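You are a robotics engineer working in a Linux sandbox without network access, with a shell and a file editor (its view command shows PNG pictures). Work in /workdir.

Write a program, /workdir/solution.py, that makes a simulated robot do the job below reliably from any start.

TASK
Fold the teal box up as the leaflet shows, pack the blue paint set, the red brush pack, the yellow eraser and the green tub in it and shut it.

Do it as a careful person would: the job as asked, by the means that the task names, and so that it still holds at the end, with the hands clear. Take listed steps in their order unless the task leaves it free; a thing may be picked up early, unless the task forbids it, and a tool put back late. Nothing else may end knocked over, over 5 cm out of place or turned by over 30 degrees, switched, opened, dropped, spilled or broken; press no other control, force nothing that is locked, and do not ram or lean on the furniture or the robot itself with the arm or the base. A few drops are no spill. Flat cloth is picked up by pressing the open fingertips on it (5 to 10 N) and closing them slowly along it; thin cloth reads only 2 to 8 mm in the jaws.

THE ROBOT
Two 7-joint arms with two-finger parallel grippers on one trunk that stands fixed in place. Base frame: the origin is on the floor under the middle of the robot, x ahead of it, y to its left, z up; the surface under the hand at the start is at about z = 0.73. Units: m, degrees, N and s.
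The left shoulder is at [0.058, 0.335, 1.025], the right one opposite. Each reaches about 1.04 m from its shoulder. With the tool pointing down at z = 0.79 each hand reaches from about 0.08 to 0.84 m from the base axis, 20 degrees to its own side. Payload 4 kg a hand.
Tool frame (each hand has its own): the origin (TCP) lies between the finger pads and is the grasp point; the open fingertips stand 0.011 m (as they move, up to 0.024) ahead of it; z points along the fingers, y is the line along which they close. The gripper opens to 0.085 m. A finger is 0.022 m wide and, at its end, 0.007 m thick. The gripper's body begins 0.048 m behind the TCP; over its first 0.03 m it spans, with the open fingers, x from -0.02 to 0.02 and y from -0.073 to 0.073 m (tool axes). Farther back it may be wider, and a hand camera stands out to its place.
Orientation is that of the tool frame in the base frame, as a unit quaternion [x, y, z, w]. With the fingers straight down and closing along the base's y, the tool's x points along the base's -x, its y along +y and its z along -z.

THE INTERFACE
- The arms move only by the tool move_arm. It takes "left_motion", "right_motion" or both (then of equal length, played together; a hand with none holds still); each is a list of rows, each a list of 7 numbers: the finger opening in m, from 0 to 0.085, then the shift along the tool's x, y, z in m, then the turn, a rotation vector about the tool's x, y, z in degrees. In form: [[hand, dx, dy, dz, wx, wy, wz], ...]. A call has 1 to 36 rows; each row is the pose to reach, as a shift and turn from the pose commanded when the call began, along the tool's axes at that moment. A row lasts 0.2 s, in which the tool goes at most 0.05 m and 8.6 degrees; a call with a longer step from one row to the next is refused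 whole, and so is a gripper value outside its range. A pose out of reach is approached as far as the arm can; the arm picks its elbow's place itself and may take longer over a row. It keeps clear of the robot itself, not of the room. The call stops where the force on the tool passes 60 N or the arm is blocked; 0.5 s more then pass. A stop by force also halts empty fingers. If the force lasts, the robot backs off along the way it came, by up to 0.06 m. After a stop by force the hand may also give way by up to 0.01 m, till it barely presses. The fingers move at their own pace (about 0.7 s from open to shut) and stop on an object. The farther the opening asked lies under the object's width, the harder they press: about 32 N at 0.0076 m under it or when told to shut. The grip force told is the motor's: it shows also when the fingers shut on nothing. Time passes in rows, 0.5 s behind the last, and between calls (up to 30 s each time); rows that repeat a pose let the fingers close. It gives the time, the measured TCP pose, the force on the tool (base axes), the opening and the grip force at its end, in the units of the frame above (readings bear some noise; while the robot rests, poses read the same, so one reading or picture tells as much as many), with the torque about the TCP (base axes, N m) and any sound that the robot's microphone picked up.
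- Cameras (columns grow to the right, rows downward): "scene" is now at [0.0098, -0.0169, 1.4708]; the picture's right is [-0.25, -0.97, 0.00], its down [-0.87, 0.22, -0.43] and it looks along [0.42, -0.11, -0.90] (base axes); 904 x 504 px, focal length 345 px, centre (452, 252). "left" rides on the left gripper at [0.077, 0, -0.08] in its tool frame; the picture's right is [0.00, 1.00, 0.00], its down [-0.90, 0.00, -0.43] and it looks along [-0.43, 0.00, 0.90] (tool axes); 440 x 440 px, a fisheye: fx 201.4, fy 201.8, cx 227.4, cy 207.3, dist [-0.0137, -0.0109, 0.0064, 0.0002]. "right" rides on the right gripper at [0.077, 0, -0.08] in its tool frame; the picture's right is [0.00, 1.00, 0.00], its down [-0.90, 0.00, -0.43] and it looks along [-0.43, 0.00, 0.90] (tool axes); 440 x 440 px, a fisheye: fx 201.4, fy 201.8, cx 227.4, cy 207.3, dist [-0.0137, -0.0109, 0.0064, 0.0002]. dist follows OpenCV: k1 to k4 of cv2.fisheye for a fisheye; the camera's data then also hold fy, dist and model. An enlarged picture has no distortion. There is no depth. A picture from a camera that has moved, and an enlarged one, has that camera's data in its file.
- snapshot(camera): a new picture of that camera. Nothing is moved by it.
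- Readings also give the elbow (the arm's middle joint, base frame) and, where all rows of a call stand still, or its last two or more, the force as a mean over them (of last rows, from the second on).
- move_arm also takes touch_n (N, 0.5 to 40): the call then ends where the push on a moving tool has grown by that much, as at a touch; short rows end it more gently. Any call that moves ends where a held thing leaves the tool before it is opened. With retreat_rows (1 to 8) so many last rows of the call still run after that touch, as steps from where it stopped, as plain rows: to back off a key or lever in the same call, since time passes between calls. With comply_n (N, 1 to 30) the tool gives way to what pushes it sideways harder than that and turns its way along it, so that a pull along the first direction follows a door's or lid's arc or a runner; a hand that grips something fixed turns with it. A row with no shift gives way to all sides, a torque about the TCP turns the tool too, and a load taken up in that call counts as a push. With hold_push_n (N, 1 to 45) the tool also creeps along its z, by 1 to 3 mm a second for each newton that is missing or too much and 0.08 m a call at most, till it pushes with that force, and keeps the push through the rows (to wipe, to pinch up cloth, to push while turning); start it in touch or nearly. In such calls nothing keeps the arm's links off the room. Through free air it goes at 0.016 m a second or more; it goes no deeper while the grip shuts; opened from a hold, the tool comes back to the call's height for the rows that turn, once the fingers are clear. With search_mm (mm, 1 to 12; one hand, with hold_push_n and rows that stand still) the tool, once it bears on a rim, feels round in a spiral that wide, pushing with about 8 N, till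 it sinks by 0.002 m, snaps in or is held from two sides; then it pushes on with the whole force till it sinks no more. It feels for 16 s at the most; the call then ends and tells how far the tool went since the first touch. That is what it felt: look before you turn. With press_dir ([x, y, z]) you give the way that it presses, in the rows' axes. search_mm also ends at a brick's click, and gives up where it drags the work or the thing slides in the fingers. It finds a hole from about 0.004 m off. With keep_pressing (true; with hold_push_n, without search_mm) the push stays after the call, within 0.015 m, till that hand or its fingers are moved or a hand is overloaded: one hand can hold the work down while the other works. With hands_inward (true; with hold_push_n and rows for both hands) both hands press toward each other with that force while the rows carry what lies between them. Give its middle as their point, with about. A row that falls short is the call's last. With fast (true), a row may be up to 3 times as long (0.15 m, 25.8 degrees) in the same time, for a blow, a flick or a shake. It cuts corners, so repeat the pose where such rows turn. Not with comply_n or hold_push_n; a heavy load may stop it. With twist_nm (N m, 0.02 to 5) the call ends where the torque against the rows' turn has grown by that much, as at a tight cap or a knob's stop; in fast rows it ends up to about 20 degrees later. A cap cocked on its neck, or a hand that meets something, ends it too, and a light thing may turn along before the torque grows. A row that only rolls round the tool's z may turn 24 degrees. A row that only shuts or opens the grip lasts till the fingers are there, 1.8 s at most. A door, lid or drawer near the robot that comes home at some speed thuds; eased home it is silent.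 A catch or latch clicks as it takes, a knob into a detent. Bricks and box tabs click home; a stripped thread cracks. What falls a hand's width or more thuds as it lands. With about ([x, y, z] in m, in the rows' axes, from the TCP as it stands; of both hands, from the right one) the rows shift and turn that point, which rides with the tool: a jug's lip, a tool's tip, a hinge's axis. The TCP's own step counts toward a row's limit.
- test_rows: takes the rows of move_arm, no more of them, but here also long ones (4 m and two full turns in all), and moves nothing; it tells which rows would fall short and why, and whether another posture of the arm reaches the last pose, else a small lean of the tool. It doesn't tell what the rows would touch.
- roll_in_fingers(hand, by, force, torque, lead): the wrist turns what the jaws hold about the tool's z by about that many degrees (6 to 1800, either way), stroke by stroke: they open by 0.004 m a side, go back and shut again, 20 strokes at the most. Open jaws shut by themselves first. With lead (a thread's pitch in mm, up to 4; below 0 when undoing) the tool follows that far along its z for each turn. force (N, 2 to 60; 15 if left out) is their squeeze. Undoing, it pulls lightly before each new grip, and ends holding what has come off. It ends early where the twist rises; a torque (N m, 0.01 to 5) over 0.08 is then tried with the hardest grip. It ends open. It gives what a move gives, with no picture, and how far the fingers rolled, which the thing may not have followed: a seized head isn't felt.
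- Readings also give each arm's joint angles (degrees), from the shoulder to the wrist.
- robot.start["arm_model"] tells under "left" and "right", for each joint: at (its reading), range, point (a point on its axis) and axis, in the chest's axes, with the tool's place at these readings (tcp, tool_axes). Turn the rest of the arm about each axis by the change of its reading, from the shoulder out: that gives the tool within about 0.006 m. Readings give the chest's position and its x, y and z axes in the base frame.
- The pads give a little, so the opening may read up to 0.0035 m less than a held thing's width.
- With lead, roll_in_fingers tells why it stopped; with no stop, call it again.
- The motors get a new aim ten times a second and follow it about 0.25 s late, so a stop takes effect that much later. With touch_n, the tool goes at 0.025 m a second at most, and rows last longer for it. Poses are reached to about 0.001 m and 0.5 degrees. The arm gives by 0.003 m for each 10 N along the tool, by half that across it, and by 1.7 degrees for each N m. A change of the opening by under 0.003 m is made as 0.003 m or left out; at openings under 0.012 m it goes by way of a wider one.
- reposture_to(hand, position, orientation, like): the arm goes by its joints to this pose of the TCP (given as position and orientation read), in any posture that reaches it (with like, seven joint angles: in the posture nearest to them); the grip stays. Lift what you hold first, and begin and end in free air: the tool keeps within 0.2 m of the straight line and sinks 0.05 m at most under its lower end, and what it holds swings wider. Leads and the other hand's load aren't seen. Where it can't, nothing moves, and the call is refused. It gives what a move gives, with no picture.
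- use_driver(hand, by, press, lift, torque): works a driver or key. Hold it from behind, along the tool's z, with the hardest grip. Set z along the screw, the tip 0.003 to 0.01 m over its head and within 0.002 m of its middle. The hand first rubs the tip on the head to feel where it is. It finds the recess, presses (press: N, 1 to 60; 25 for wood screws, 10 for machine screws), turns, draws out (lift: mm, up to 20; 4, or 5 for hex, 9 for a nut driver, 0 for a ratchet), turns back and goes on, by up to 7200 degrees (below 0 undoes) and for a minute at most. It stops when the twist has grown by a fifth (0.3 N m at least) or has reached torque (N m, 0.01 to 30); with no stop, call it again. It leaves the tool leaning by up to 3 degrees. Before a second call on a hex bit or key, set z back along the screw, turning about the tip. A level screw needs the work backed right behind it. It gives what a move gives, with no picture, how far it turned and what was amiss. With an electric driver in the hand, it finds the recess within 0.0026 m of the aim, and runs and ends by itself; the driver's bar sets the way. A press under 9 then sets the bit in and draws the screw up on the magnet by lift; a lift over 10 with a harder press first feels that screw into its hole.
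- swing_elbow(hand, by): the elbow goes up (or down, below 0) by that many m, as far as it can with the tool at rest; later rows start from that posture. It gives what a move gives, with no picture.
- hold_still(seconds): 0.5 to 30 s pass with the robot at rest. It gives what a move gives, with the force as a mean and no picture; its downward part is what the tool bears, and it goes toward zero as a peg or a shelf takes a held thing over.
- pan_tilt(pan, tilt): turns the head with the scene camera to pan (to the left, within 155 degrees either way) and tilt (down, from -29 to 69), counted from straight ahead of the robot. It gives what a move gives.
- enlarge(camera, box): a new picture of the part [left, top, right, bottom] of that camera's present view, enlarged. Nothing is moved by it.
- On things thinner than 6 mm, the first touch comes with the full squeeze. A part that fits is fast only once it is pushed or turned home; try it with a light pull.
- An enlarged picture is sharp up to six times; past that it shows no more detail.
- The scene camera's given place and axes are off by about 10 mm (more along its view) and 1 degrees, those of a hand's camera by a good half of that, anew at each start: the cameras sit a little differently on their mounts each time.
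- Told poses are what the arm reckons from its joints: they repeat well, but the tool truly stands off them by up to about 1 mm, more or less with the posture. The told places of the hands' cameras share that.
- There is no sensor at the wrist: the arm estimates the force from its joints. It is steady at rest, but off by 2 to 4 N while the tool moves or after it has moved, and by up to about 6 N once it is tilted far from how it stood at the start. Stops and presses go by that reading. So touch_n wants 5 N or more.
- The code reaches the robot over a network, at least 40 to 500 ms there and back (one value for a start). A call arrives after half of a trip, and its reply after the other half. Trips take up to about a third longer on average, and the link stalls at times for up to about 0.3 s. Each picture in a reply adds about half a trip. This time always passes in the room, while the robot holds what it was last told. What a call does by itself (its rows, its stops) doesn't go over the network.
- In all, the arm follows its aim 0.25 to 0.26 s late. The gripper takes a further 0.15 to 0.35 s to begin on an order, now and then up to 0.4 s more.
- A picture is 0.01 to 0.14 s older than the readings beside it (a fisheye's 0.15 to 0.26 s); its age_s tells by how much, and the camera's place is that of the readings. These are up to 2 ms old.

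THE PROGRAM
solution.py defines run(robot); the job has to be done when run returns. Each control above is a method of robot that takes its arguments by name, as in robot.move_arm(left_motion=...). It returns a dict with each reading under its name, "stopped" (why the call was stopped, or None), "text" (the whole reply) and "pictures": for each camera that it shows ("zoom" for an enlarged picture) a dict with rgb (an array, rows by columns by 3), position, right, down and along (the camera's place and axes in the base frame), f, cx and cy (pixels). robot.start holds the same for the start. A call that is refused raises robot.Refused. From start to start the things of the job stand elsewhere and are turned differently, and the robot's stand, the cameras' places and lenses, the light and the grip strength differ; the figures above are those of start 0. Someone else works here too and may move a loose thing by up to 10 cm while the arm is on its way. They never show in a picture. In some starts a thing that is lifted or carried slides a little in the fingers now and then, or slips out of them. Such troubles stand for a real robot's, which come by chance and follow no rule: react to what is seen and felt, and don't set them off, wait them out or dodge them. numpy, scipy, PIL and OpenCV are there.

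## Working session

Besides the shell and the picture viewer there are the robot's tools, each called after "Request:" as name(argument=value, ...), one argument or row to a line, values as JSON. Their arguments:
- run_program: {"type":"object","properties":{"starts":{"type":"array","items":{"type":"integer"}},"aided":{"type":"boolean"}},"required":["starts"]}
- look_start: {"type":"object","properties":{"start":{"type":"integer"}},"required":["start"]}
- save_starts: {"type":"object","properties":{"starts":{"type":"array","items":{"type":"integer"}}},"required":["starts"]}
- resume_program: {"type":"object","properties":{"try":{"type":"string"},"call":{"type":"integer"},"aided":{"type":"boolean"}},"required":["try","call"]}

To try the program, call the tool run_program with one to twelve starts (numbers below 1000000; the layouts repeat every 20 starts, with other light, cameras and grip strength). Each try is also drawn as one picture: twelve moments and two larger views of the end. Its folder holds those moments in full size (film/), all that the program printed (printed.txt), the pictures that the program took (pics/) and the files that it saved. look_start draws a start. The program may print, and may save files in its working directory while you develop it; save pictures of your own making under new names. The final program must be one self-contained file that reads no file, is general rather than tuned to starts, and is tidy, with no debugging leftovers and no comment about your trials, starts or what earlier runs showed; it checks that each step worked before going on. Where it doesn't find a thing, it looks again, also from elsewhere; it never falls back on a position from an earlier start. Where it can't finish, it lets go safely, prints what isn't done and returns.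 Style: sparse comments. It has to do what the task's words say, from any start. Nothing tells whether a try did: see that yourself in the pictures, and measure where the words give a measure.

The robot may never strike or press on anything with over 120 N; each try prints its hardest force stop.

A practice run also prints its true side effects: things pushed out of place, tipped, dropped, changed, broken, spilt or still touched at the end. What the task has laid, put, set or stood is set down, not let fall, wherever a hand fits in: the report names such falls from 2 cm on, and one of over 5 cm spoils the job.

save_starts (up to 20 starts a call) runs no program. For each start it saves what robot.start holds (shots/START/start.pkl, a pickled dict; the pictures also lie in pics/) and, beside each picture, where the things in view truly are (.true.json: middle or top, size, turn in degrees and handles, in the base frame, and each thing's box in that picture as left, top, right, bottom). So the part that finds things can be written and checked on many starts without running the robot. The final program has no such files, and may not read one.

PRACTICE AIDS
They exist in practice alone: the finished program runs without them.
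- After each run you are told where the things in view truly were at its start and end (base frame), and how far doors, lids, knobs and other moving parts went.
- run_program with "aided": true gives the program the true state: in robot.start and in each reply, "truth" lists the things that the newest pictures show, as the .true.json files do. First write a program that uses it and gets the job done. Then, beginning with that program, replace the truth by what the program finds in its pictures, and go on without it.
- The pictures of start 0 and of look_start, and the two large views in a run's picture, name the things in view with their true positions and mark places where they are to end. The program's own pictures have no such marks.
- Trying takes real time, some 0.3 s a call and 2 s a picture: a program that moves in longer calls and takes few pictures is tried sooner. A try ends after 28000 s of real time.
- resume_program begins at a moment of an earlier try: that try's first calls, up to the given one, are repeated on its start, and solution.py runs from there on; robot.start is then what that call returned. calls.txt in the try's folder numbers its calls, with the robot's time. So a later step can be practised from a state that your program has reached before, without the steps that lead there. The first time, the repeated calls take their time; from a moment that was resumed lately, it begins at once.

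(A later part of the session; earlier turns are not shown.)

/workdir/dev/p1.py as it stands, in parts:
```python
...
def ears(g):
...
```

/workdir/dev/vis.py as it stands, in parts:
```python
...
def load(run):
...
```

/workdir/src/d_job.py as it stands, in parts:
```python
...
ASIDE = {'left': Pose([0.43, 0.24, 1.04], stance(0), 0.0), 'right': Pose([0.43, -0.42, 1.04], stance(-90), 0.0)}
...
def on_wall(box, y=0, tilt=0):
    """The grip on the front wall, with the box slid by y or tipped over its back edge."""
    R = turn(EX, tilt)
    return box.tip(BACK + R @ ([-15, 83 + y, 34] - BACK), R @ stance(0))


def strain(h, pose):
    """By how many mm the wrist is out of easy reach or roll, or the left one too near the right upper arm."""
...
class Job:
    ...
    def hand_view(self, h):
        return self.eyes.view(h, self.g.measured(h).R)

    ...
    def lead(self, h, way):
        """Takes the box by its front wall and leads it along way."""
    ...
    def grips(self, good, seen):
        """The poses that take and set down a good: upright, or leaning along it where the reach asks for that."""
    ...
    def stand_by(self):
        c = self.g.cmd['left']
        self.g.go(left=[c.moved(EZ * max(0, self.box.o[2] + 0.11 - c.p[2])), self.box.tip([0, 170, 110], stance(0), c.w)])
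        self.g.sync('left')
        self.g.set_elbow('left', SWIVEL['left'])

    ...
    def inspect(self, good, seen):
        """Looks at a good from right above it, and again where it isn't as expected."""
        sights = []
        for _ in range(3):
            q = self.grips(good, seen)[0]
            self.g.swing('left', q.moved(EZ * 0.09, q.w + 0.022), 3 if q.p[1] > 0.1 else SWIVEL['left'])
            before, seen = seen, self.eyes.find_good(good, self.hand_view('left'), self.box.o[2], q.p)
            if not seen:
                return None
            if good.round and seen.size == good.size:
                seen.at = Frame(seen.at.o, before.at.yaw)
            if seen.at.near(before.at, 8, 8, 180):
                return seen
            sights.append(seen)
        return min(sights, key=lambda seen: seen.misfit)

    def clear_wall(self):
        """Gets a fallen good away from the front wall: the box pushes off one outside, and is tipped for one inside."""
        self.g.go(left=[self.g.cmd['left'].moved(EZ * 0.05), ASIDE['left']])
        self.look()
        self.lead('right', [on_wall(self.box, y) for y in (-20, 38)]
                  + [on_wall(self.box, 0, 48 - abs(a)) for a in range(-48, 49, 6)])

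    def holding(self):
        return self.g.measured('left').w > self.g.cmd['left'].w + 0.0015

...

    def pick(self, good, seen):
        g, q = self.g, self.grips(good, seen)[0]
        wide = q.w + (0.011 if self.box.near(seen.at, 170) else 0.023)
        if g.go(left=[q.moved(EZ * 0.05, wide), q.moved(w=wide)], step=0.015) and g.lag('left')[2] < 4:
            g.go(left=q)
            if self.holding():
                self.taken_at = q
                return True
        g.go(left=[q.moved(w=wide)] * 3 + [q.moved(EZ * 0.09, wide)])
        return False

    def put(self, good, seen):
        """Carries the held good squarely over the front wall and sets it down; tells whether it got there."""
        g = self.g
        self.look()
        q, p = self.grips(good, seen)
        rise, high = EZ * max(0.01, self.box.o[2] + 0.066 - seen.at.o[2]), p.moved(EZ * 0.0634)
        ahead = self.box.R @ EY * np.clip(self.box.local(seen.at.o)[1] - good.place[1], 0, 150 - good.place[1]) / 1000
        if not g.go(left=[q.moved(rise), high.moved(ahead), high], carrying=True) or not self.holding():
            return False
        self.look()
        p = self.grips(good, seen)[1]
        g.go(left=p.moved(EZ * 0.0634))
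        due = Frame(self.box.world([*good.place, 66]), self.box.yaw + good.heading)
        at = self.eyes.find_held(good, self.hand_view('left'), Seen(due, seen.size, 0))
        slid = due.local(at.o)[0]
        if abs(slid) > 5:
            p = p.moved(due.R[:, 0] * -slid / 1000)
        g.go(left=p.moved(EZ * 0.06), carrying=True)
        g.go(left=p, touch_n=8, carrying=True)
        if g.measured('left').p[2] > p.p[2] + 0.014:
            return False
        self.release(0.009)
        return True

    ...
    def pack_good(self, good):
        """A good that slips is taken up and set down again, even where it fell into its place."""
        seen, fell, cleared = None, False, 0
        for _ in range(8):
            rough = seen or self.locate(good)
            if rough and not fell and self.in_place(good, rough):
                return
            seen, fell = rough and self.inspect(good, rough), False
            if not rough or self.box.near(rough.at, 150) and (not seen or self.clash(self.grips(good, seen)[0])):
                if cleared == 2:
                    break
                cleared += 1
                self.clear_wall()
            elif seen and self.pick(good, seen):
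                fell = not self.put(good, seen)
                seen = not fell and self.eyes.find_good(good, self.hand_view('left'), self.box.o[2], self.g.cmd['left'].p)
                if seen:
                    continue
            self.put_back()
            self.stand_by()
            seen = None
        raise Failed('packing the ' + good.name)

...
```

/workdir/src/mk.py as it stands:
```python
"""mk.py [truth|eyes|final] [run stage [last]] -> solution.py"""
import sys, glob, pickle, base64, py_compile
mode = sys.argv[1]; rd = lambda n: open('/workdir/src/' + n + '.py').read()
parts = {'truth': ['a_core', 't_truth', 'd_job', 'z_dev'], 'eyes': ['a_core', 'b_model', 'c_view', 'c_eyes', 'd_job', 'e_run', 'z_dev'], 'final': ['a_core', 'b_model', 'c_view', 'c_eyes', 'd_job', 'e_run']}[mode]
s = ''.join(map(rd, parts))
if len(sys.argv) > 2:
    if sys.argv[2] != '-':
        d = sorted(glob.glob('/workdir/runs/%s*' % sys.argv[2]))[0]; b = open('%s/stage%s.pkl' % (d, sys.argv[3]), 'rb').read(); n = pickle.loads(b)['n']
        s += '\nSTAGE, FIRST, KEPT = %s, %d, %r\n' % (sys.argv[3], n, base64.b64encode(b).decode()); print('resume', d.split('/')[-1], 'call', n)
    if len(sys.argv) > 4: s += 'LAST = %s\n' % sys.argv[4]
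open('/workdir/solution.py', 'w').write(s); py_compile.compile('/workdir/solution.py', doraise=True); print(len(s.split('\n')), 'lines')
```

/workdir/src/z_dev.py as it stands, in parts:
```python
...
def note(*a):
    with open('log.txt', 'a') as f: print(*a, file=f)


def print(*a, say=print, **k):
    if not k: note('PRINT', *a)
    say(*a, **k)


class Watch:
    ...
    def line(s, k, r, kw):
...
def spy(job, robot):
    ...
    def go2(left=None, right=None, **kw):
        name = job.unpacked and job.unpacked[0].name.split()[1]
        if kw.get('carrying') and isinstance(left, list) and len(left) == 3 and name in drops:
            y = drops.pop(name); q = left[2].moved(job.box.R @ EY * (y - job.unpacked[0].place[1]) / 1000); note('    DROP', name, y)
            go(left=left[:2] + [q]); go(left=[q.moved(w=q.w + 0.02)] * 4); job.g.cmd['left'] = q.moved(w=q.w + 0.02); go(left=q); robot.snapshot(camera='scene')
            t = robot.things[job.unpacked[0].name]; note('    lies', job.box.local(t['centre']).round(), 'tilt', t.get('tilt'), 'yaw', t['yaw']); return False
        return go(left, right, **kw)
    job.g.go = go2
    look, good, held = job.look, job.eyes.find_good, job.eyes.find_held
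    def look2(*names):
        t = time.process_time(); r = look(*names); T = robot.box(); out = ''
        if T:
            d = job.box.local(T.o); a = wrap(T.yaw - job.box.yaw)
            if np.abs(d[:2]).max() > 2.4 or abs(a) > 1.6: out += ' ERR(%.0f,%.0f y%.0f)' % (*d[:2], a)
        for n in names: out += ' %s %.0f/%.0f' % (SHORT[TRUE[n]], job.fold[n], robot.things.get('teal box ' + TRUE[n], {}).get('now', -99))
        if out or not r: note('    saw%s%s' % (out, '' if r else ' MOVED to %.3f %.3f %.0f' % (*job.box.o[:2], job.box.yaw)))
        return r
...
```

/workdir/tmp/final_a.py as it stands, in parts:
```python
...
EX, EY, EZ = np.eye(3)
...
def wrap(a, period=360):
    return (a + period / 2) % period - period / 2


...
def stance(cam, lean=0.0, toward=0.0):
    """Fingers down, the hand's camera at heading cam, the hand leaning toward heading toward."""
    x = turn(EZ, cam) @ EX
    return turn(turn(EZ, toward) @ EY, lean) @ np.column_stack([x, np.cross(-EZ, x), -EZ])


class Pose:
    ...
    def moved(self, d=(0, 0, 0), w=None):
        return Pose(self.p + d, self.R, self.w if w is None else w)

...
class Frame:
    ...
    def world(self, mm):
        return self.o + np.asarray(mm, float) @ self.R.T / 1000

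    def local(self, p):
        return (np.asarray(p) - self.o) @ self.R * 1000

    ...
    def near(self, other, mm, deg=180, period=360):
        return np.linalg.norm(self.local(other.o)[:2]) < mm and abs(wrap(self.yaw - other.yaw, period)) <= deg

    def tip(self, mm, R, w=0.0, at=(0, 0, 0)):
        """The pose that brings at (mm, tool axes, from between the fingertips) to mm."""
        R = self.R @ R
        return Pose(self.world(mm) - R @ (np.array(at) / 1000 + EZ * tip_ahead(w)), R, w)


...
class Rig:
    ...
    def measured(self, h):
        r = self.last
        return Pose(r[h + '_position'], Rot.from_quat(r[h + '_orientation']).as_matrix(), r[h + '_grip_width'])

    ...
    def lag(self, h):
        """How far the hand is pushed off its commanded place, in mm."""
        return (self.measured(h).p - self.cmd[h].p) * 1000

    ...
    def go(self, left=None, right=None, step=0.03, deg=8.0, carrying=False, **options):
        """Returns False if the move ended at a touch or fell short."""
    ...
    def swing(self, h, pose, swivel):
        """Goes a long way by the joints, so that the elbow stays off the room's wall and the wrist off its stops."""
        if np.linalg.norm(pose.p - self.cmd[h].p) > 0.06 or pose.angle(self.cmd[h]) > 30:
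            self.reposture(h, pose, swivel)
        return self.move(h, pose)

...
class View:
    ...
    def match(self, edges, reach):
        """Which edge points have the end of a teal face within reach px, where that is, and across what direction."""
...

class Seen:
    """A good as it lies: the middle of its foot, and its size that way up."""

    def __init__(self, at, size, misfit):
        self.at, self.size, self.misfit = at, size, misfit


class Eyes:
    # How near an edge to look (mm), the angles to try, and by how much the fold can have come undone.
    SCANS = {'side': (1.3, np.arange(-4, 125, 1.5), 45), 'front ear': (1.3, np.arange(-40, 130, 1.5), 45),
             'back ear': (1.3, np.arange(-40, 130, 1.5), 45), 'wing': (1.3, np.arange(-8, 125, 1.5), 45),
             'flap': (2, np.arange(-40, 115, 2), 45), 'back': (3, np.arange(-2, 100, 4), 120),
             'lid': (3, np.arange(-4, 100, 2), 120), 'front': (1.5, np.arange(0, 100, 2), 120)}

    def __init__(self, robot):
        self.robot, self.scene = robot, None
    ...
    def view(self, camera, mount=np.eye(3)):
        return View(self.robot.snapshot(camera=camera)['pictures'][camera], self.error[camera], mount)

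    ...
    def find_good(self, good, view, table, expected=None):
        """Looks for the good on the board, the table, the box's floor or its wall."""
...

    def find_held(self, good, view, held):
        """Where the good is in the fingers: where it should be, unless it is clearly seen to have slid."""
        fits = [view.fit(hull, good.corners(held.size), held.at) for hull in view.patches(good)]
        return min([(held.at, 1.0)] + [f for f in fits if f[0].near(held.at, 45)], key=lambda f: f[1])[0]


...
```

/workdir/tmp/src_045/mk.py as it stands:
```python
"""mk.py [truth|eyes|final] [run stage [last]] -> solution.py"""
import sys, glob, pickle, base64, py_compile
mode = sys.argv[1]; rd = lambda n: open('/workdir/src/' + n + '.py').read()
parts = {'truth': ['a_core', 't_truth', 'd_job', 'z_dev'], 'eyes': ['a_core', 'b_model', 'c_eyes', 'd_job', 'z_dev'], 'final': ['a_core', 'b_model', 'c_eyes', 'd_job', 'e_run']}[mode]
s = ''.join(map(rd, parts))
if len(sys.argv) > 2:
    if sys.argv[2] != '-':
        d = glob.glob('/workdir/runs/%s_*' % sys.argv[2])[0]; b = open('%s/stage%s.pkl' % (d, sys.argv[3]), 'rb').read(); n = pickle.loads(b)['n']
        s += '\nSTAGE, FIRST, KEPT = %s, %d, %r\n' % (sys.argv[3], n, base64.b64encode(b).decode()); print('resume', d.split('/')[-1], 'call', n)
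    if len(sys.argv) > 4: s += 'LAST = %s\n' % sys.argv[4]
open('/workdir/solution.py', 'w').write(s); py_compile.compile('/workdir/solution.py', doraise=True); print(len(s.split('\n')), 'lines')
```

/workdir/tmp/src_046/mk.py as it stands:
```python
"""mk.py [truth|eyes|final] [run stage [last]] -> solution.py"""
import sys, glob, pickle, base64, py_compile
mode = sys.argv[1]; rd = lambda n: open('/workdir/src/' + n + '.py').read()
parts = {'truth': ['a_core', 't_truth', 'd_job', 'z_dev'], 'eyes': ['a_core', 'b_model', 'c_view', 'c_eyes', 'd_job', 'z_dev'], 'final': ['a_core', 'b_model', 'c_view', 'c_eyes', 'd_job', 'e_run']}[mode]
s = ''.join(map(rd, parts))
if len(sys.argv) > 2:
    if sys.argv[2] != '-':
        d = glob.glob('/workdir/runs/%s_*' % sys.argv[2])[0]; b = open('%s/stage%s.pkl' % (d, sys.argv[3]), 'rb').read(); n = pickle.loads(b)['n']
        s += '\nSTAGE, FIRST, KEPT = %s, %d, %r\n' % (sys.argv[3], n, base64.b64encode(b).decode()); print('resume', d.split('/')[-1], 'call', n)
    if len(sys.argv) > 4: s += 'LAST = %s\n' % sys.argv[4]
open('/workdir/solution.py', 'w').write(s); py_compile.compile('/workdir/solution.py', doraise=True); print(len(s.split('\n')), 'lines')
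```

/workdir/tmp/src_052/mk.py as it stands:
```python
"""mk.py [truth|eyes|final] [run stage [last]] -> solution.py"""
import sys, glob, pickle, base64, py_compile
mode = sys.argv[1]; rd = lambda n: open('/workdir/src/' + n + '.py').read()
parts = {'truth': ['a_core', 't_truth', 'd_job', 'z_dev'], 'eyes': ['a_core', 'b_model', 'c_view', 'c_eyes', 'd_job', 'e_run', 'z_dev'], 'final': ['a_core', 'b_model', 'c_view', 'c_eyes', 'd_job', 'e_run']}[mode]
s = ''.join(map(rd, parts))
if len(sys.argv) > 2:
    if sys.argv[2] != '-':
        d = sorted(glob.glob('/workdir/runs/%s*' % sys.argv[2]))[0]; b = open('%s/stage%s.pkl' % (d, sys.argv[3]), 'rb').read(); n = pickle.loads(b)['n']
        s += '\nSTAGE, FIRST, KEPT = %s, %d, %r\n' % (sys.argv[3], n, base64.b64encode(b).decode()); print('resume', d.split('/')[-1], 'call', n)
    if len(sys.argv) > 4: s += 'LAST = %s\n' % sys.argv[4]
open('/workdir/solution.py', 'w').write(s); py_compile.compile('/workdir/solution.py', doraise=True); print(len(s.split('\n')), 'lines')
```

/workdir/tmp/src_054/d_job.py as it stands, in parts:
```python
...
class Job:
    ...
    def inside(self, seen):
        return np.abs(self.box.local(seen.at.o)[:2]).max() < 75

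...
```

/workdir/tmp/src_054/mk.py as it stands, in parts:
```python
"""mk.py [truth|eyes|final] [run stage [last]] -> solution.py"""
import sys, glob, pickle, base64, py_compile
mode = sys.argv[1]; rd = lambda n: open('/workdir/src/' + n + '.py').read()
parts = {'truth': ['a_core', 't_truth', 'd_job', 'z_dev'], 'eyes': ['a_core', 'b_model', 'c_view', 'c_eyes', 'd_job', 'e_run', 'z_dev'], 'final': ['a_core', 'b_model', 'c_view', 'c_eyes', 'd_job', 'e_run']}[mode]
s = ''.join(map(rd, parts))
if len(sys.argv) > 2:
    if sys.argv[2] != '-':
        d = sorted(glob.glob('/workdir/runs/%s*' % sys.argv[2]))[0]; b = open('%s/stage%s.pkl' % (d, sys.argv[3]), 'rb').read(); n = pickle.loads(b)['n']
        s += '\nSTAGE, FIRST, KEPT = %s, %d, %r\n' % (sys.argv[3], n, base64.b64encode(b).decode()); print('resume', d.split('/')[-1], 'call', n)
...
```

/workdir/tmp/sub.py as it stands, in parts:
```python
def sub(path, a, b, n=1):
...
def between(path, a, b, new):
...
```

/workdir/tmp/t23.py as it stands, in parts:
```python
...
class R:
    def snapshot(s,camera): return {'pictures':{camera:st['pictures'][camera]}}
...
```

View /workdir/tmp/m114.png

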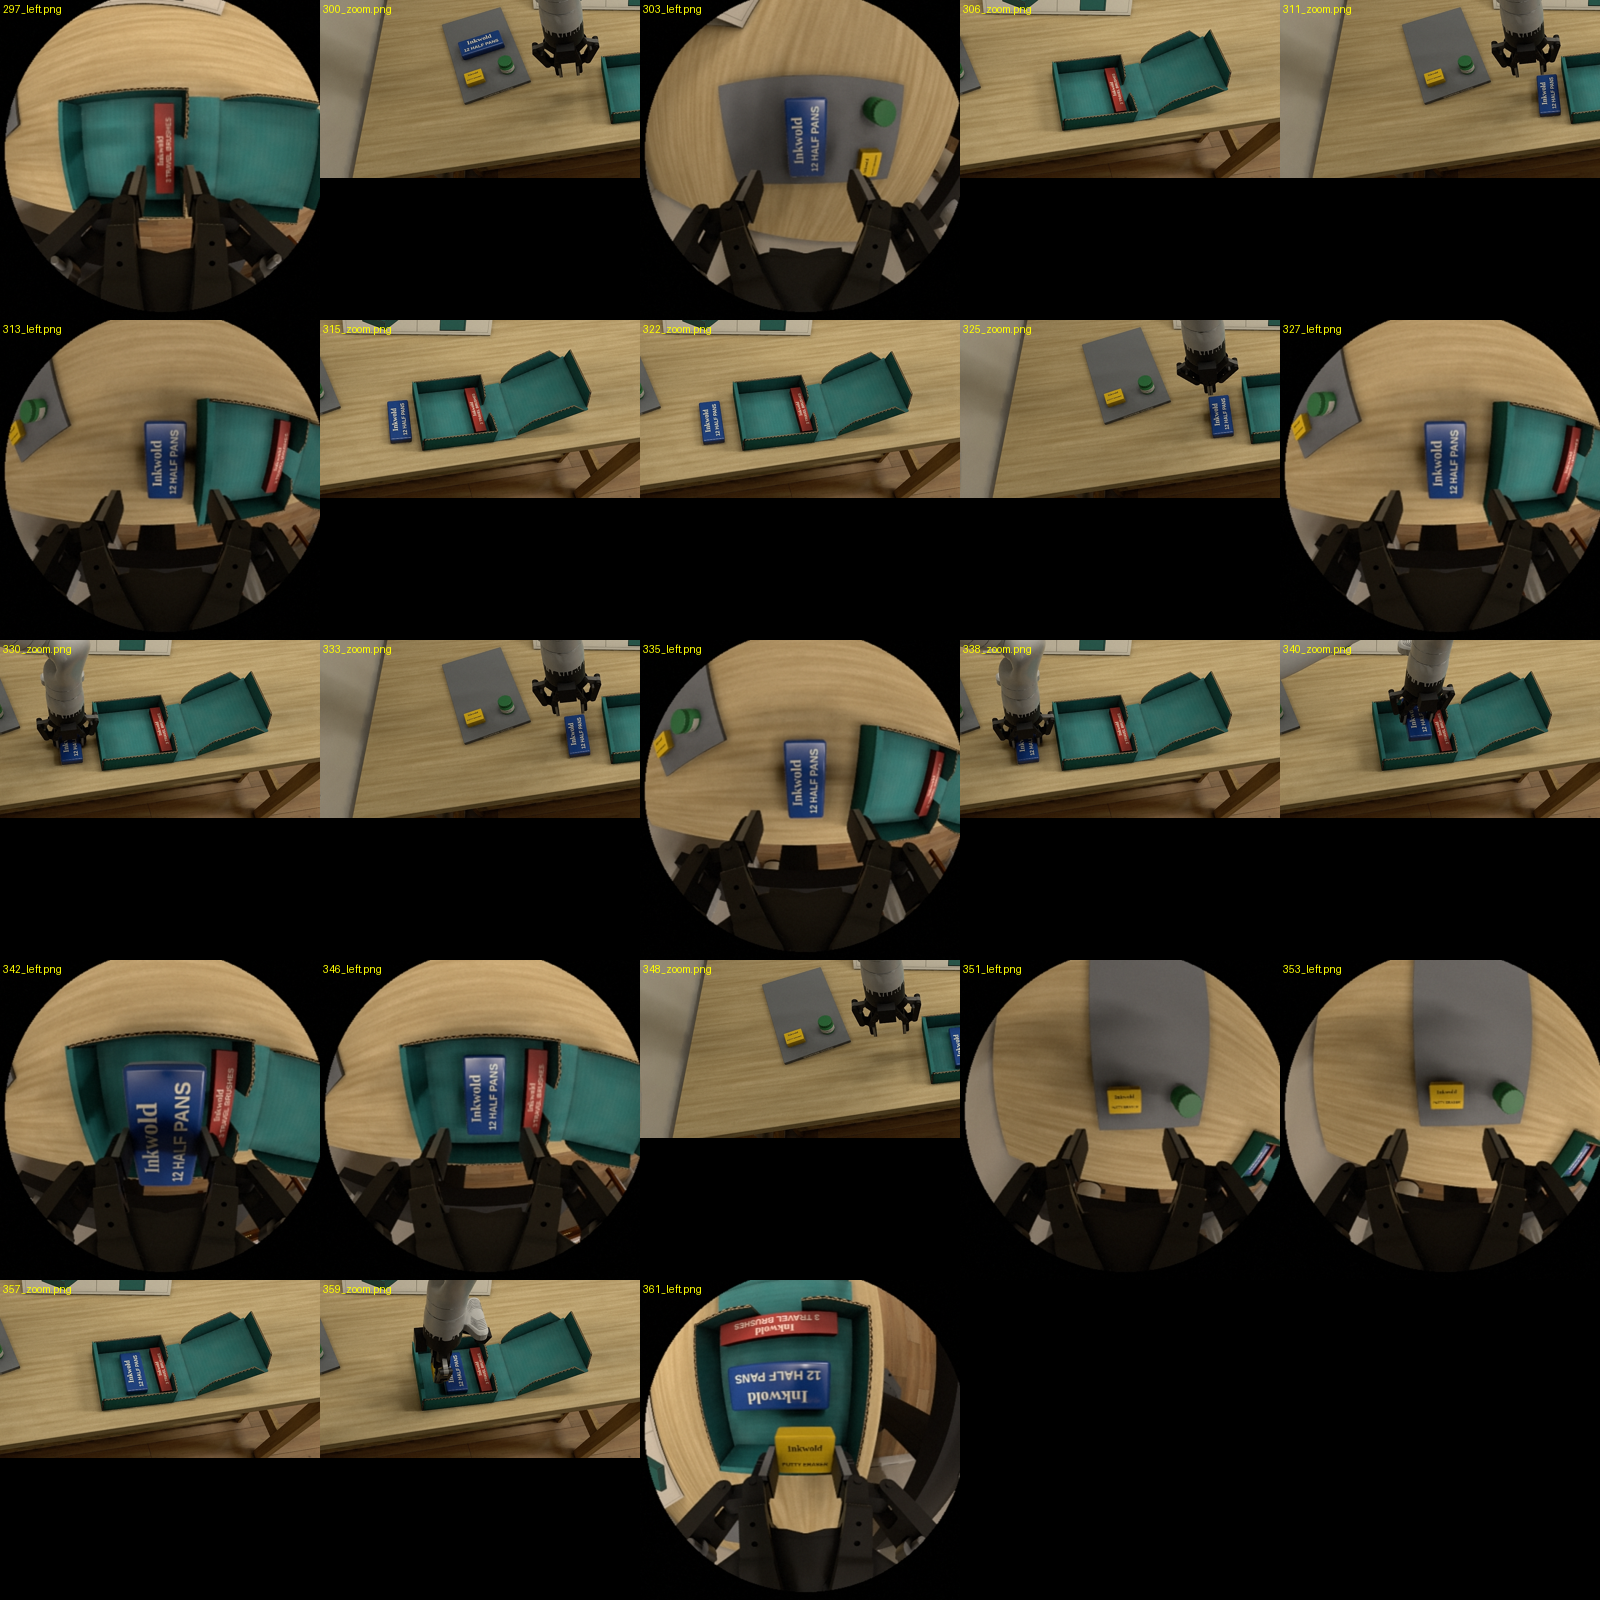

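```bash
cd /workdir; ls shots | tr '\n' ' '; python3 - <<'E'
import json,glob,numpy as np
f=sorted(glob.glob('shots/*/pics/*scene*.true.json'))
print(len(f))
t=json.load(open(f[0]))
t=t if isinstance(t,list) else t.get('things',t)
for x in t:
    if 'teal box ' not in x['name']: print({k:v for k,v in x.items() if k not in('box',)})
for p in f[:20]:
    t=json.load(open(p)); t=t if isinstance(t,list) else t.get('things',t)
    d={x['name']:x for x in t}
    b=[x for x in t if 'board' in x['name'] or 'tray' in x['name']]
    if not b: print(p,'no board'); continue
    b=b[0]; c,s=np.cos(np.radians(b['yaw'])),np.sin(np.radians(b['yaw']))
    out=''
    for n in ('red brush pack','blue paint set','yellow eraser','green tub'):
        if n in d:
            v=np.array(d[n]['centre'][:2])-b['centre'][:2]
            out+=' %s(%.0f,%.0f y%.0f)'%(n[:3],(c*v[0]+s*v[1])*1000,(-s*v[0]+c*v[1])*1000,(d[n]['yaw']-b['yaw']+90)%180-90)
    print(p.split('/')[1],np.round(b['centre'][:2],2),b['yaw'],out)
E
sed -n 675,708p solution.py; sed -n 1074,1096p solution.py; cat tmp/sub.py
```

```text
0 1 10 11 12 13 14 15 16 17 18 19 2 3 4 5 6 7 8 9 20
{'name': 'teal box', 'centre': [0.525, -0.21, 0.731], 'size': [0.163, 0.173, 0.003], 'yaw': 147.0, 'tilt': 0, 'foot_top_z': [0.73, 0.733]}
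{'name': 'blue paint set', 'centre': [0.664, 0.217, 0.752], 'size': [0.112, 0.052, 0.021], 'yaw': -10.0, 'tilt': 0, 'foot_top_z': [0.742, 0.763]}
{'name': 'red brush pack', 'centre': [0.68, 0.304, 0.751], 'size': [0.128, 0.026, 0.018], 'yaw': -10.0, 'tilt': 0, 'foot_top_z': [0.742, 0.76]}
{'name': 'yellow eraser', 'centre': [0.606, 0.129, 0.751], 'size': [0.044, 0.034, 0.018], 'yaw': -10.0, 'tilt': 0, 'foot_top_z': [0.742, 0.76]}
{'name': 'green tub', 'centre': [0.689, 0.114, 0.76], 'size': [0.036, 0.036, 0.037], 'yaw': -10.0, 'tilt': 0, 'foot_top_z': [0.742, 0.779]}
{'name': 'starter goods board', 'centre': [0.662, 0.205, 0.736], 'size': [0.17, 0.28, 0.012], 'yaw': -10.0, 'tilt': 0, 'foot_top_z': [0.73, 0.742]}
0 [0.66 0.2 ] -10.0  red(1,101 y0) blu(-0,12 y0) yel(-42,-85 y0) gre(42,-85 y0)
1 [0.43 0.2 ] 36.0  red(1,100 y0) blu(0,12 y0) yel(-42,-85 y0) gre(42,-86 y0)
10 [0.54 0.25] 142.0  red(-1,100 y0) blu(-1,12 y0) yel(-41,-85 y0) gre(42,-85 y0)
11 [0.65 0.18] 77.0  red(-0,99 y0) blu(0,11 y0) yel(-42,-86 y0) gre(42,-85 y0)
12 [0.47 0.21] 3.0  red(-1,100 y0) blu(-0,12 y0) yel(-43,-85 y0) gre(42,-84 y0)
13 [0.53 0.18] 180.0  red(1,100 y0) blu(-0,12 y0) yel(-42,-84 y0) gre(42,-85 y0)
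14 [0.64 0.19] -76.0  red(-1,100 y0) blu(-0,12 y0) yel(-42,-85 y0) gre(42,-85 y0)
15 [0.44 0.25] 144.0  red(1,99 y0) blu(0,11 y0) yel(-42,-85 y0) gre(42,-85 y0)
16 [0.45 0.19] -109.0  red(1,100 y0) blu(0,12 y0) yel(-42,-85 y0) gre(41,-86 y0)
17 [0.5  0.24] -22.0  red(1,100 y0) blu(1,12 y0) yel(-42,-85 y0) gre(42,-85 y0)
18 [0.6  0.25] 60.0  red(-0,100 y0) blu(-0,13 y0) yel(-42,-85 y0) gre(42,-84 y0)
19 [0.58 0.25] -56.0  red(-1,100 y0) blu(-0,12 y0) yel(-41,-86 y0) gre(43,-85 y0)
2 [0.53 0.21] -108.0  red(-1,100 y0) blu(-1,11 y0) yel(-43,-85 y0) gre(41,-85 y0)
3 [0.56 0.23] -150.0  red(-0,99 y0) blu(-0,12 y0) yel(-42,-85 y0) gre(41,-85 y0)
4 [0.41 0.25] -42.0  red(0,100 y0) blu(-0,12 y0) yel(-42,-85 y0) gre(42,-86 y0)
5 [0.52 0.3 ] -140.0  red(-1,100 y0) blu(-0,12 y0) yel(-42,-85 y0) gre(42,-85 y0)
6 [0.42 0.17] -150.0  red(-0,99 y0) blu(-0,12 y0) yel(-42,-85 y0) gre(42,-85 y0)
7 [0.56 0.25] -163.0  red(-1,101 y0) blu(-0,13 y0) yel(-42,-85 y0) gre(42,-84 y0)
shots/8/pics/000_scene.true.json no board
9 [0.54 0.16] 68.0  red(-1,100 y0) blu(-0,12 y0) yel(-42,-85 y0) gre(42,-85 y0)


def on_wall(box, y=0, tilt=0):
    """The grip on the front wall, with the box slid by y or tipped over its back edge."""
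    R = turn(EX, tilt)
    return box.tip(BACK + R @ ([-15, 83 + y, 34] - BACK), R @ stance(0))


def strain(h, pose):
    """By how many mm the wrist is out of easy reach or roll, or the left one too near the right upper arm."""
    wrist = pose.backed(0.31).p
    arm = wrist - SHOULDER[h]
    reach, roll = np.linalg.norm(arm), np.arctan2(*pose.R[1::-1, 0]) - np.arctan2(*arm[1::-1])
    over = max(0, reach - 0.695, 0.275 - reach) + 0.1 * max(0, abs(roll) - 3)
    if h == 'left':
        over += max(0, 0.155 - np.linalg.norm(wrist[:2] - [0.11, -0.31])) + max(0, 0.15 - wrist[0])
    return over * 1000


def grip_strain(box, grip):
    """The strain of taking the blank by its sides, for which the arms cross."""
    poses, arms = pads(box, 142, 25, *grip), []
    for h, q in poses.items():
        joints = SHOULDER[h], elbow(h, q, {**SWIVEL, 'right': 35}[h]), q.backed(0.31).p, q.backed(0.1).p
        arms.append(np.linspace(joints[:-1], joints[1:], 12).reshape(-1, 3))
    gap = np.linalg.norm(arms[0][:, None] - arms[1], axis=2).min() * 1000
    return sum(strain(h, q) for h, q in poses.items()) + max(0, 120 - gap)


RIM = np.vstack([p.points[::4] for p in PANELS.values()])
WALL_TOPS = np.array([(x, y, 52) for t in range(-80, 81, 4) for x, y in ((t, 80), (t, 87), (-81, t), (81, t), (t, -83))
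                      if y > -83 or abs(x) > 26])
ELBOW_ROOM = np.vstack([RIM, [(170, y, 0) for y in (-60, -30, 0)], [(150, y, 0) for y in (-115, 115)], [(0, 213, 0)]])

    def lead(self, h, way):
        """Takes the box by its front wall and leads it along way."""
        g, rest, q = self.g, self.g.cmd[h], on_wall(self.box).moved(w=0.036)
        g.move(h, [q.moved(EZ * 0.16), q.moved(EZ * 0.04)])
        g.move(h, q, step=0.012)
        g.move(h, q.moved(w=0.0))
        if 0.005 < g.measured(h).w < 0.013:
            g.move(h, way, step=0.012, deg=6)
        q = g.cmd[h].moved(w=0.036)
        g.move(h, [q] * 3 + [q.moved(EZ * 0.16), rest])
        self.look()

    def recentre(self, mm, deg):
        self.look()
        if not self.box.near(self.workplace, mm, deg):
            self.lead('left', on_wall(self.workplace))

    def steady(self):
        """Holds the box down at its workplace, the only place where the right hand reaches all round the lid."""
        if self.g.lag('left')[2] < 3:
            self.recentre(12, 4)
            self.hold('left', 0, 28, 25, 20)

def sub(path, a, b, n=1):
    path = {'A': 'a_core', 'B': 'b_model', 'V': 'c_view', 'E': 'c_eyes', 'J': 'd_job', 'R': 'e_run', 'Z': 'z_dev'}[path]; path = '/workdir/src/%s.py' % path
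    s = open(path).read(); assert s.count(a) >= 1, (path, a); assert n == 0 or s.count(a) == n, (path, a, s.count(a)); open(path, 'w').write(s.replace(a, b))
def between(path, a, b, new):
    path = {'A': 'a_core', 'B': 'b_model', 'V': 'c_view', 'E': 'c_eyes', 'J': 'd_job', 'R': 'e_run', 'Z': 'z_dev'}[path]; path = '/workdir/src/%s.py' % path
    s = open(path).read(); i = s.index(a); j = s.index(b, i) if b else len(s); open(path, 'w').write(s[:i] + new + s[j:])
```

```bash
cd /workdir; grep -a "good m.* err" runs/06*/log.txt | head -5; python3 - <<'E'
import glob,re
# where a good was seen at two clearly different places before it was first lifted
for d in sorted(glob.glob('runs/0[56]*')):
    try: L=open(d+'/log.txt',errors='ignore').read().split('\n')
    except: continue
    last={}; lifted=set(); cur=None
    for l in L:
        m=re.match(r'\s+good m[\d.]+( FELL)? (\w+ \w+(?: \w+)?) \[\s*(-?[\d.]+)\s+(-?[\d.]+)\s*\] z(-?\d+)',l)
        if m:
            cur=m.group(2); p=(float(m.group(3)),float(m.group(4)))
            if cur in last and cur not in lifted and abs(p[0]-last[cur][0])+abs(p[1]-last[cur][1])>20: print(d,cur,last[cur],p,'z',m.group(5))
            last[cur]=p
        if ' put:' in l and cur: lifted.add(cur)
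E
```

```text
runs/060_start33/log.txt:    good m0.2 red brush pack [ 52. 280.] z12 err [ 1. -1.] y-1 foot12
runs/060_start33/log.txt:    good m0.4 red brush pack [ 52. 280.] z12 err [ 1. -1.] y-0 foot12
runs/060_start33/log.txt:    good m0.4 red brush pack [ -0. -58.] z3 err [-1. -1.] y-0 foot3
runs/060_start33/log.txt:    good m0.5 blue paint set [ 47. 367.] z12 err [ 1. -1.] y-1 foot12
runs/060_start33/log.txt:    good m0.3 blue paint set [ 46. 366.] z12 err [ 0. -1.] y-0 foot12
runs/054_start10 green tub (-74.0, 550.0) (-103.0, 474.0) z 12
runs/054_start4 yellow eraser (-17.0, 340.0) (71.0, 370.0) z 12
runs/054_start7 green tub (-8.0, 501.0) (31.0, 419.0) z 12
runs/062_start71 yellow eraser (176.0, 356.0) (134.0, 372.0) z 12
```

```bash
cd /workdir; python3 - <<'E'
import pickle,json,glob
idx=pickle.load(open('runs/068_start22/index.pkl','rb'))
T=idx[-1]['things']
for k,v in T.items():
    if 'teal box ' not in k or 'goal' in k: print(k,{a:b for a,b in v.items() if a not in('box','name')})
E
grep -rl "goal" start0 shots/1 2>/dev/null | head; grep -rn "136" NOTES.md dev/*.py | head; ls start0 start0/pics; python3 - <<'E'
import json
t=json.load(open('/workdir/start0/pics/000_scene.json')); print(str(t)[:600])
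E
```

```text
teal box {'centre': [0.461, -0.197, 0.731], 'size': [0.163, 0.173, 0.003], 'yaw': 178.0, 'tilt': 0, 'foot_top_z': [0.73, 0.733]}
blue paint set {'centre': [0.461, -0.201, 0.743], 'size': [0.112, 0.052, 0.021], 'yaw': 178.0, 'tilt': 0, 'foot_top_z': [0.733, 0.754]}
red brush pack {'centre': [0.459, -0.258, 0.742], 'size': [0.128, 0.026, 0.018], 'yaw': 178.0, 'tilt': 0, 'foot_top_z': [0.733, 0.751]}
yellow eraser {'centre': [0.434, -0.153, 0.742], 'size': [0.044, 0.034, 0.018], 'yaw': 178.0, 'tilt': 0, 'foot_top_z': [0.733, 0.751]}
green tub {'centre': [0.492, -0.157, 0.751], 'size': [0.036, 0.036, 0.037], 'yaw': 178.0, 'tilt': 90, 'foot_top_z': [0.73, 0.772]}
starter goods board {'centre': [0.53, 0.211, 0.736], 'size': [0.17, 0.28, 0.012], 'yaw': -108.0, 'tilt': 0, 'foot_top_z': [0.73, 0.742]}
starter box leaflet {'centre': [0.767, -0.142, 0.863], 'size': [0.42, 0.193, 0.265], 'yaw': -87.0, 'tilt': 0, 'foot_top_z': [0.73, 0.995]}
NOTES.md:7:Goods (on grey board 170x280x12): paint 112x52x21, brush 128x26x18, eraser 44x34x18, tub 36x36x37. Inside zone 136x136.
dev/e4.py:49:        for a, wait in (((136, 0), (136, 3), (136, 6), (136, 12), (136, 30)) if s < 0 else ((136, 30),)):
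start0:
pics

start0/pics:
000_left.json
000_left.png
000_right.json
000_right.png
000_scene.json
000_scene.png
{'position': [0.0098, -0.0169, 1.4708], 'right': [-0.2485, -0.9686, 0.0], 'down': [-0.8735, 0.224, -0.4322], 'along': [0.4187, -0.1074, -0.9018], 'f': 344.8, 'cx': 452.0, 'cy': 252.0, 'age_s': 0.041}
```

```bash
cd /workdir
mkdir -p tmp/src_a && cp src/*.py tmp/src_a/
cat > tmp/e1.py <<'E'
import sys; sys.path.insert(0,'/workdir/tmp')
from sub import *
between('E','class Seen:','class Eyes:','''class Seen:
    """A good as it lies: the middle of its foot, its size that way up, and points of other goods in its frame."""

    def __init__(self, at, size, misfit):
        self.at, self.size, self.misfit, self.others = at, size, misfit, np.zeros((0, 3))

    def taken(self, x, dx, dy):
        """The points of other goods within dx mm of x along this one, and within dy mm of its middle line."""
        return self.others[(abs(self.others[:, 0] - x) < dx) & (abs(self.others[:, 1]) < dy)]


''')
sub('E','''    def find_held(self''','''    def find_others(self, goods, view, table):
        """Points all over those of the goods that are in view."""
        points = [np.zeros((0, 3))]
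        for good in goods:
            seen = self.find_good(good, view, table)
            if seen:
                corners = seen.at.world(good.corners(seen.size))
                points.append(np.linspace(corners[:, None], corners, 30).reshape(-1, 3))
        return np.vstack(points)

    def find_held(self''')
sub('J','''            before, seen = seen, self.eyes.find_good(good, self.hand_view('left'), self.box.o[2], q.p)
            if not seen:
                return None
            if good.round and seen.size == good.size:
                seen.at = Frame(seen.at.o, before.at.yaw)
''','''            view = self.hand_view('left')
            before, seen = seen, self.eyes.find_good(good, view, self.box.o[2], q.p)
            if not seen:
                return None
            if good.round and seen.size == good.size:
                seen.at = Frame(seen.at.o, before.at.yaw)
            seen.others = seen.at.local(self.eyes.find_others(self.unpacked[1:], view, self.box.o[2]))
''')
between('J','    def clear_wall(self):','    def holding(self):','''    def make_room(self, good, seen):
        """Pushes a good along its length till the fingers fit in beside it; tells whether that was needed."""
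        end, side, top = seen.size[0] / 2, seen.size[1] / 2, seen.size[2]
        blocking, beneath = seen.taken(0, 13, side + 19), seen.taken(0, end - 8, side - 8)
        if len(beneath) or not len(blocking):
            return False
        R, off = seen.at.R.T @ self.grips(good, seen)[0].R, -4 * np.sign(blocking[:, 1].mean())
        behind = lambda shift, x, z: seen.at.tip([x - np.sign(shift) * (end + 11), off, z], R)

        def cost(shift):
            return (abs(shift) + 200 * bool(len(seen.taken(shift, 16, side + 19)))
                    + 100 * bool(len(seen.taken(-np.sign(shift) * (end + 18), 16, 9)))
                    + sum(strain('left', behind(shift, x, 60)) for x in (0, shift + np.sign(shift) * (end + 11))))

        shift = min(range(-89, 90, 2), key=cost)
        start = -8 * np.sign(shift)
        self.g.go(left=[behind(shift, start, 90), behind(shift, start, 45)])
        if self.g.go(left=behind(shift, start, top - 9), touch_n=10):
            self.g.go(left=[behind(shift, shift, top - 9), behind(shift, shift + start, top - 9)], step=0.008)
        return True

    def clear_wall(self, outside):
        """Gets a fallen good away from the front wall: the box pushes off one outside, and is tipped for one inside."""
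        g = self.g
        g.go(left=[g.cmd['left'].moved(EZ * 0.05), ASIDE['left']])
        self.look()
        tilts = [0] if outside else [48 - abs(a) for a in range(-48, 49, 6)]
        self.lead('right', [on_wall(self.box, y) for y in (-20, 38)] + [on_wall(self.box, 0, a) for a in tilts])
        if not outside:
            # What has slid to the back is pushed forward again, through the gap between the ears.
            rest, at = g.cmd['right'], lambda y, z: self.box.tip([0, y, z], stance(0))
            g.go(right=[at(-97, 190), at(-97, 70)])
            g.go(right=[at(-97, 12), at(-82, 12), at(-86, 12), at(-86, 70)], step=0.01)
            g.go(right=[at(-86, 190), rest])

''')
between('J','    def pick(self, good, seen):','    def put(self','''    def pick(self, good, seen):
        """Where a finger comes down on something, such as the board's edge, the good is taken just above that."""
        g, q = self.g, self.grips(good, seen)[0]
        tight = self.box.near(seen.at, 170) or len(seen.taken(0, 20, seen.size[1] / 2 + 30))
        wide = q.w + (0.011 if tight else 0.023)
        g.go(left=[q.moved(EZ * 0.06, wide), q.moved(EZ * 0.04, wide)], step=0.015)
        if not g.go(left=q.moved(w=wide), touch_n=10) or g.lag('left')[2] > 3:
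            q = q.moved(EZ * (g.measured('left').p[2] + 0.002 - q.p[2]))
            g.go(left=q.moved(w=wide))
        g.go(left=q)
        if self.holding() and g.measured('left').w < q.w + 0.009:
            self.taken_at = q
            return True
        g.go(left=[q.moved(w=wide)] * 3 + [q.moved(EZ * 0.09, wide)])
        return False

''')
sub('J','''                cleared += 1
                self.clear_wall()
            elif seen and self.pick(good, seen):''','''                self.clear_wall(outside=seen and not cleared and self.box.local(seen.at.o)[1] > 100)
                cleared += 1
            elif seen and not self.make_room(good, seen) and self.pick(good, seen):''')
sub('Z','''    look, good, held = job.look''','''    pack_good, pushes = job.pack_good, dict(globals().get('PUSHES', {}))
    def pack2(good):
        for dx, dy in pushes.pop(good.name.split()[1], []):
            job.stand_by(); robot.snapshot(camera='scene'); t = robot.things[good.name]; b = robot.things['starter goods board']
            F = Frame([*t['centre'][:2], t['foot_top_z'][0]], b['yaw']); d = np.array([dx, dy, 0.]); n = np.linalg.norm(d); u = d / n
            r = np.abs(u) @ t['size'] * 500 + 11; w = 0.04 if abs(dy) > abs(dx) and t['size'][0] > 0.1 else 0.0
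            cam = min((np.degrees(np.arctan2(dy, dx)) + k for k in (0, 180)), key=lambda c: abs(wrap(F.yaw + c)))
            at = lambda s, z: F.tip(u * (s - r) + EZ * z, stance(cam), w)
            job.g.swing('left', at(-7, 90), 3); go(left=[at(-7, 40), at(-7, 6)], step=0.012); go(left=[at(n, 6), at(n - 6, 6), at(n - 6, 90)], step=0.008)
            job.stand_by(); robot.snapshot(camera='scene'); note('    PUSHED', good.name, Frame([*b['centre'][:2], 0.73], b['yaw']).local(robot.things[good.name]['centre']).round())
        pack_good(good)
    job.pack_good = pack2
    look, good, held = job.look''')
E
python3 tmp/e1.py; python3 src/mk.py eyes; ls -d runs/06[0-9]*; for d in runs/068*; do echo $d $(grep -a '== stage [78]' $d/log.txt); done
```

```text
1640 lines
runs/060_start33
runs/060_start35
runs/060_start38
runs/060_start39
runs/060_start43
runs/060_start51
runs/061_start51
runs/062_start30
runs/062_start32
runs/062_start34
runs/062_start40
runs/062_start41
runs/062_start45
runs/062_start47
runs/062_start71
runs/063_start47
runs/064_start32
runs/064_start36
runs/064_start41
runs/064_start44
runs/064_start46
runs/064_start47
runs/065_start32
runs/066_start32
runs/067_start32
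runs/068_start22
runs/068_start37
runs/068_start48
runs/068_start49
runs/068_start52
runs/068_start67
runs/069_start47
runs/068_start22 == stage 7 pack (after call 253) == stage 8 shut (after call 334)
runs/068_start37 == stage 7 pack (after call 248) == stage 8 shut (after call 315)
runs/068_start48 == stage 7 pack (after call 268) == stage 8 shut (after call 341)
runs/068_start49 == stage 7 pack (after call 256) == stage 8 shut (after call 321)
runs/068_start52 == stage 7 pack (after call 246) == stage 8 shut (after call 312)
runs/068_start67 == stage 7 pack (after call 251) == stage 8 shut (after call 317)
```

```bash
cd /workdir; python3 src/mk.py eyes 068_start37 7 8; echo "PUSHES = dict(brush=[(0,-47)], paint=[(22,0),(0,-50)], eraser=[(40,0)])" >> solution.py; python3 -m py_compile solution.py
```

```text
resume 068_start37 call 248
1643 lines
```

Request:
resume_program(
  try="068_start37",
  call=248,
  aided=true,
)

```text
start 37: the program ran to its end; ended at 882 s after 140 calls; force stops 0; side effects: none; picture: runs/073_start37/film.png
truly, at the start (base frame, m): teal box middle [0.498, -0.18, 0.731], turned -155.0 degrees; blue paint set middle [0.508, 0.255, 0.752], turned -22.0 degrees; teal box inside top [0.498, -0.181, 0.733], turned -155.0 degrees; red brush pack middle [0.541, 0.336, 0.751], turned -22.0 degrees; yellow eraser middle [0.432, 0.181, 0.751], turned -22.0 degrees; green tub middle [0.51, 0.149, 0.76], turned -22.0 degrees; teal box left side middle [0.595, -0.135, 0.731], turned to -0.0 degrees (shut 90.0, open 0.0); teal box front wall middle [0.451, -0.077, 0.731], turned to -0.0 degrees (shut 90.0, open 0.0); teal box left front ear middle [0.548, -0.033, 0.731], turned to -0.0 degrees (shut 90.0,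 open 0.0); teal box back wall middle [0.545, -0.282, 0.731], turned to -0.0 degrees (shut 90.0, open 0.0); teal box wall top middle [0.439, -0.051, 0.731], turned to -0.0 degrees (shut 90.0, open 0.0); teal box right side middle [0.4, -0.224, 0.731], turned to -0.0 degrees (shut 90.0, open 0.0); teal box left back ear middle [0.642, -0.237, 0.731], turned to 0.0 degrees (shut 90.0, open 0.0); teal box inner wall middle [0.427, -0.025, 0.731], turned to -0.0 degrees (shut 90.0, open 0.0); teal box right front ear middle [0.354, -0.122, 0.731], turned to -0.0 degrees (shut 90.0, open 0.0); starter goods board middle [0.503, 0.244, 0.736], turned -22.0 degrees
truly, at the end (base frame, m): teal box middle [0.461, -0.201, 0.731], turned 180.0 degrees; blue paint set middle [0.46, -0.202, 0.743], turned 0.0 degrees; teal box inside top [0.461, -0.203, 0.733], turned 180.0 degrees; red brush pack middle [0.457, -0.258, 0.742], turned 0.0 degrees; yellow eraser middle [0.432, -0.152, 0.742], turned 0.0 degrees; green tub middle [0.491, -0.154, 0.751], turned -19.0 degrees; teal box wall top middle [0.461, -0.117, 0.782], turned to 92.8 degrees (shut 90.0, open 0.0); teal box front wall middle [0.461, -0.114, 0.757], turned to 89.5 degrees (shut 90.0, open 0.0); teal box inner wall middle [0.461, -0.121, 0.757], turned to 86.4 degrees (shut 90.0, open 0.0); teal box right front ear middle [0.409, -0.117, 0.757], turned to 89.6 degrees (shut 90.0, open 0.0); teal box left side middle [0.542, -0.201, 0.757], turned to 89.9 degrees (shut 90.0, open 0.0); teal box right side middle [0.379, -0.201, 0.757], turned to 89.9 degrees (shut 90.0, open 0.0); teal box lid flap middle [0.46, -0.48, 0.839], turned to 66.9 degrees (shut 90.0, open 0.0); teal box left back ear middle [0.514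, -0.283, 0.757], turned to 91.9 degrees (shut 90.0, open 0.0); teal box right back ear middle [0.408, -0.283, 0.757], turned to 91.3 degrees (shut 90.0, open 0.0); teal box left lid wing middle [0.538, -0.403, 0.798], turned to 87.6 degrees (shut 90.0, open 0.0)
truly, parts that move: teal box left side turns from 90 (shut) to 0 (open) degrees: -0 at the start, -0 to 151.2 on the way, 89.9 at the end; teal box front wall turns from 90 (shut) to 0 (open) degrees: -0 at the start, -0.1 to 90.6 on the way, 89.5 at the end; teal box left front ear turns from 90 (shut) to 0 (open) degrees: -0 at the start, -46.5 to 147.1 on the way, 89.6 at the end; teal box back wall turns from 90 (shut) to 0 (open) degrees: -0 at the start, -1.3 to 90.5 on the way, 10.7 at the end; teal box wall top turns from 90 (shut) to 0 (open) degrees: -0 at the start, -1.5 to 95.4 on the way, 92.8 at the end; teal box right side turns from 90 (shut) to 0 (open) degrees: -0 at the start, -0 to 149.1 on the way, 89.9 at the end; teal box left back ear turns from 90 (shut) to 0 (open) degrees: 0 at the start, -46.5 to 156.2 on the way, 91.9 at the end; teal box inner wall turns from 90 (shut) to 0 (open) degrees: -0 at the start, -0 to 109.3 on the way, 86.4 at the end
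```

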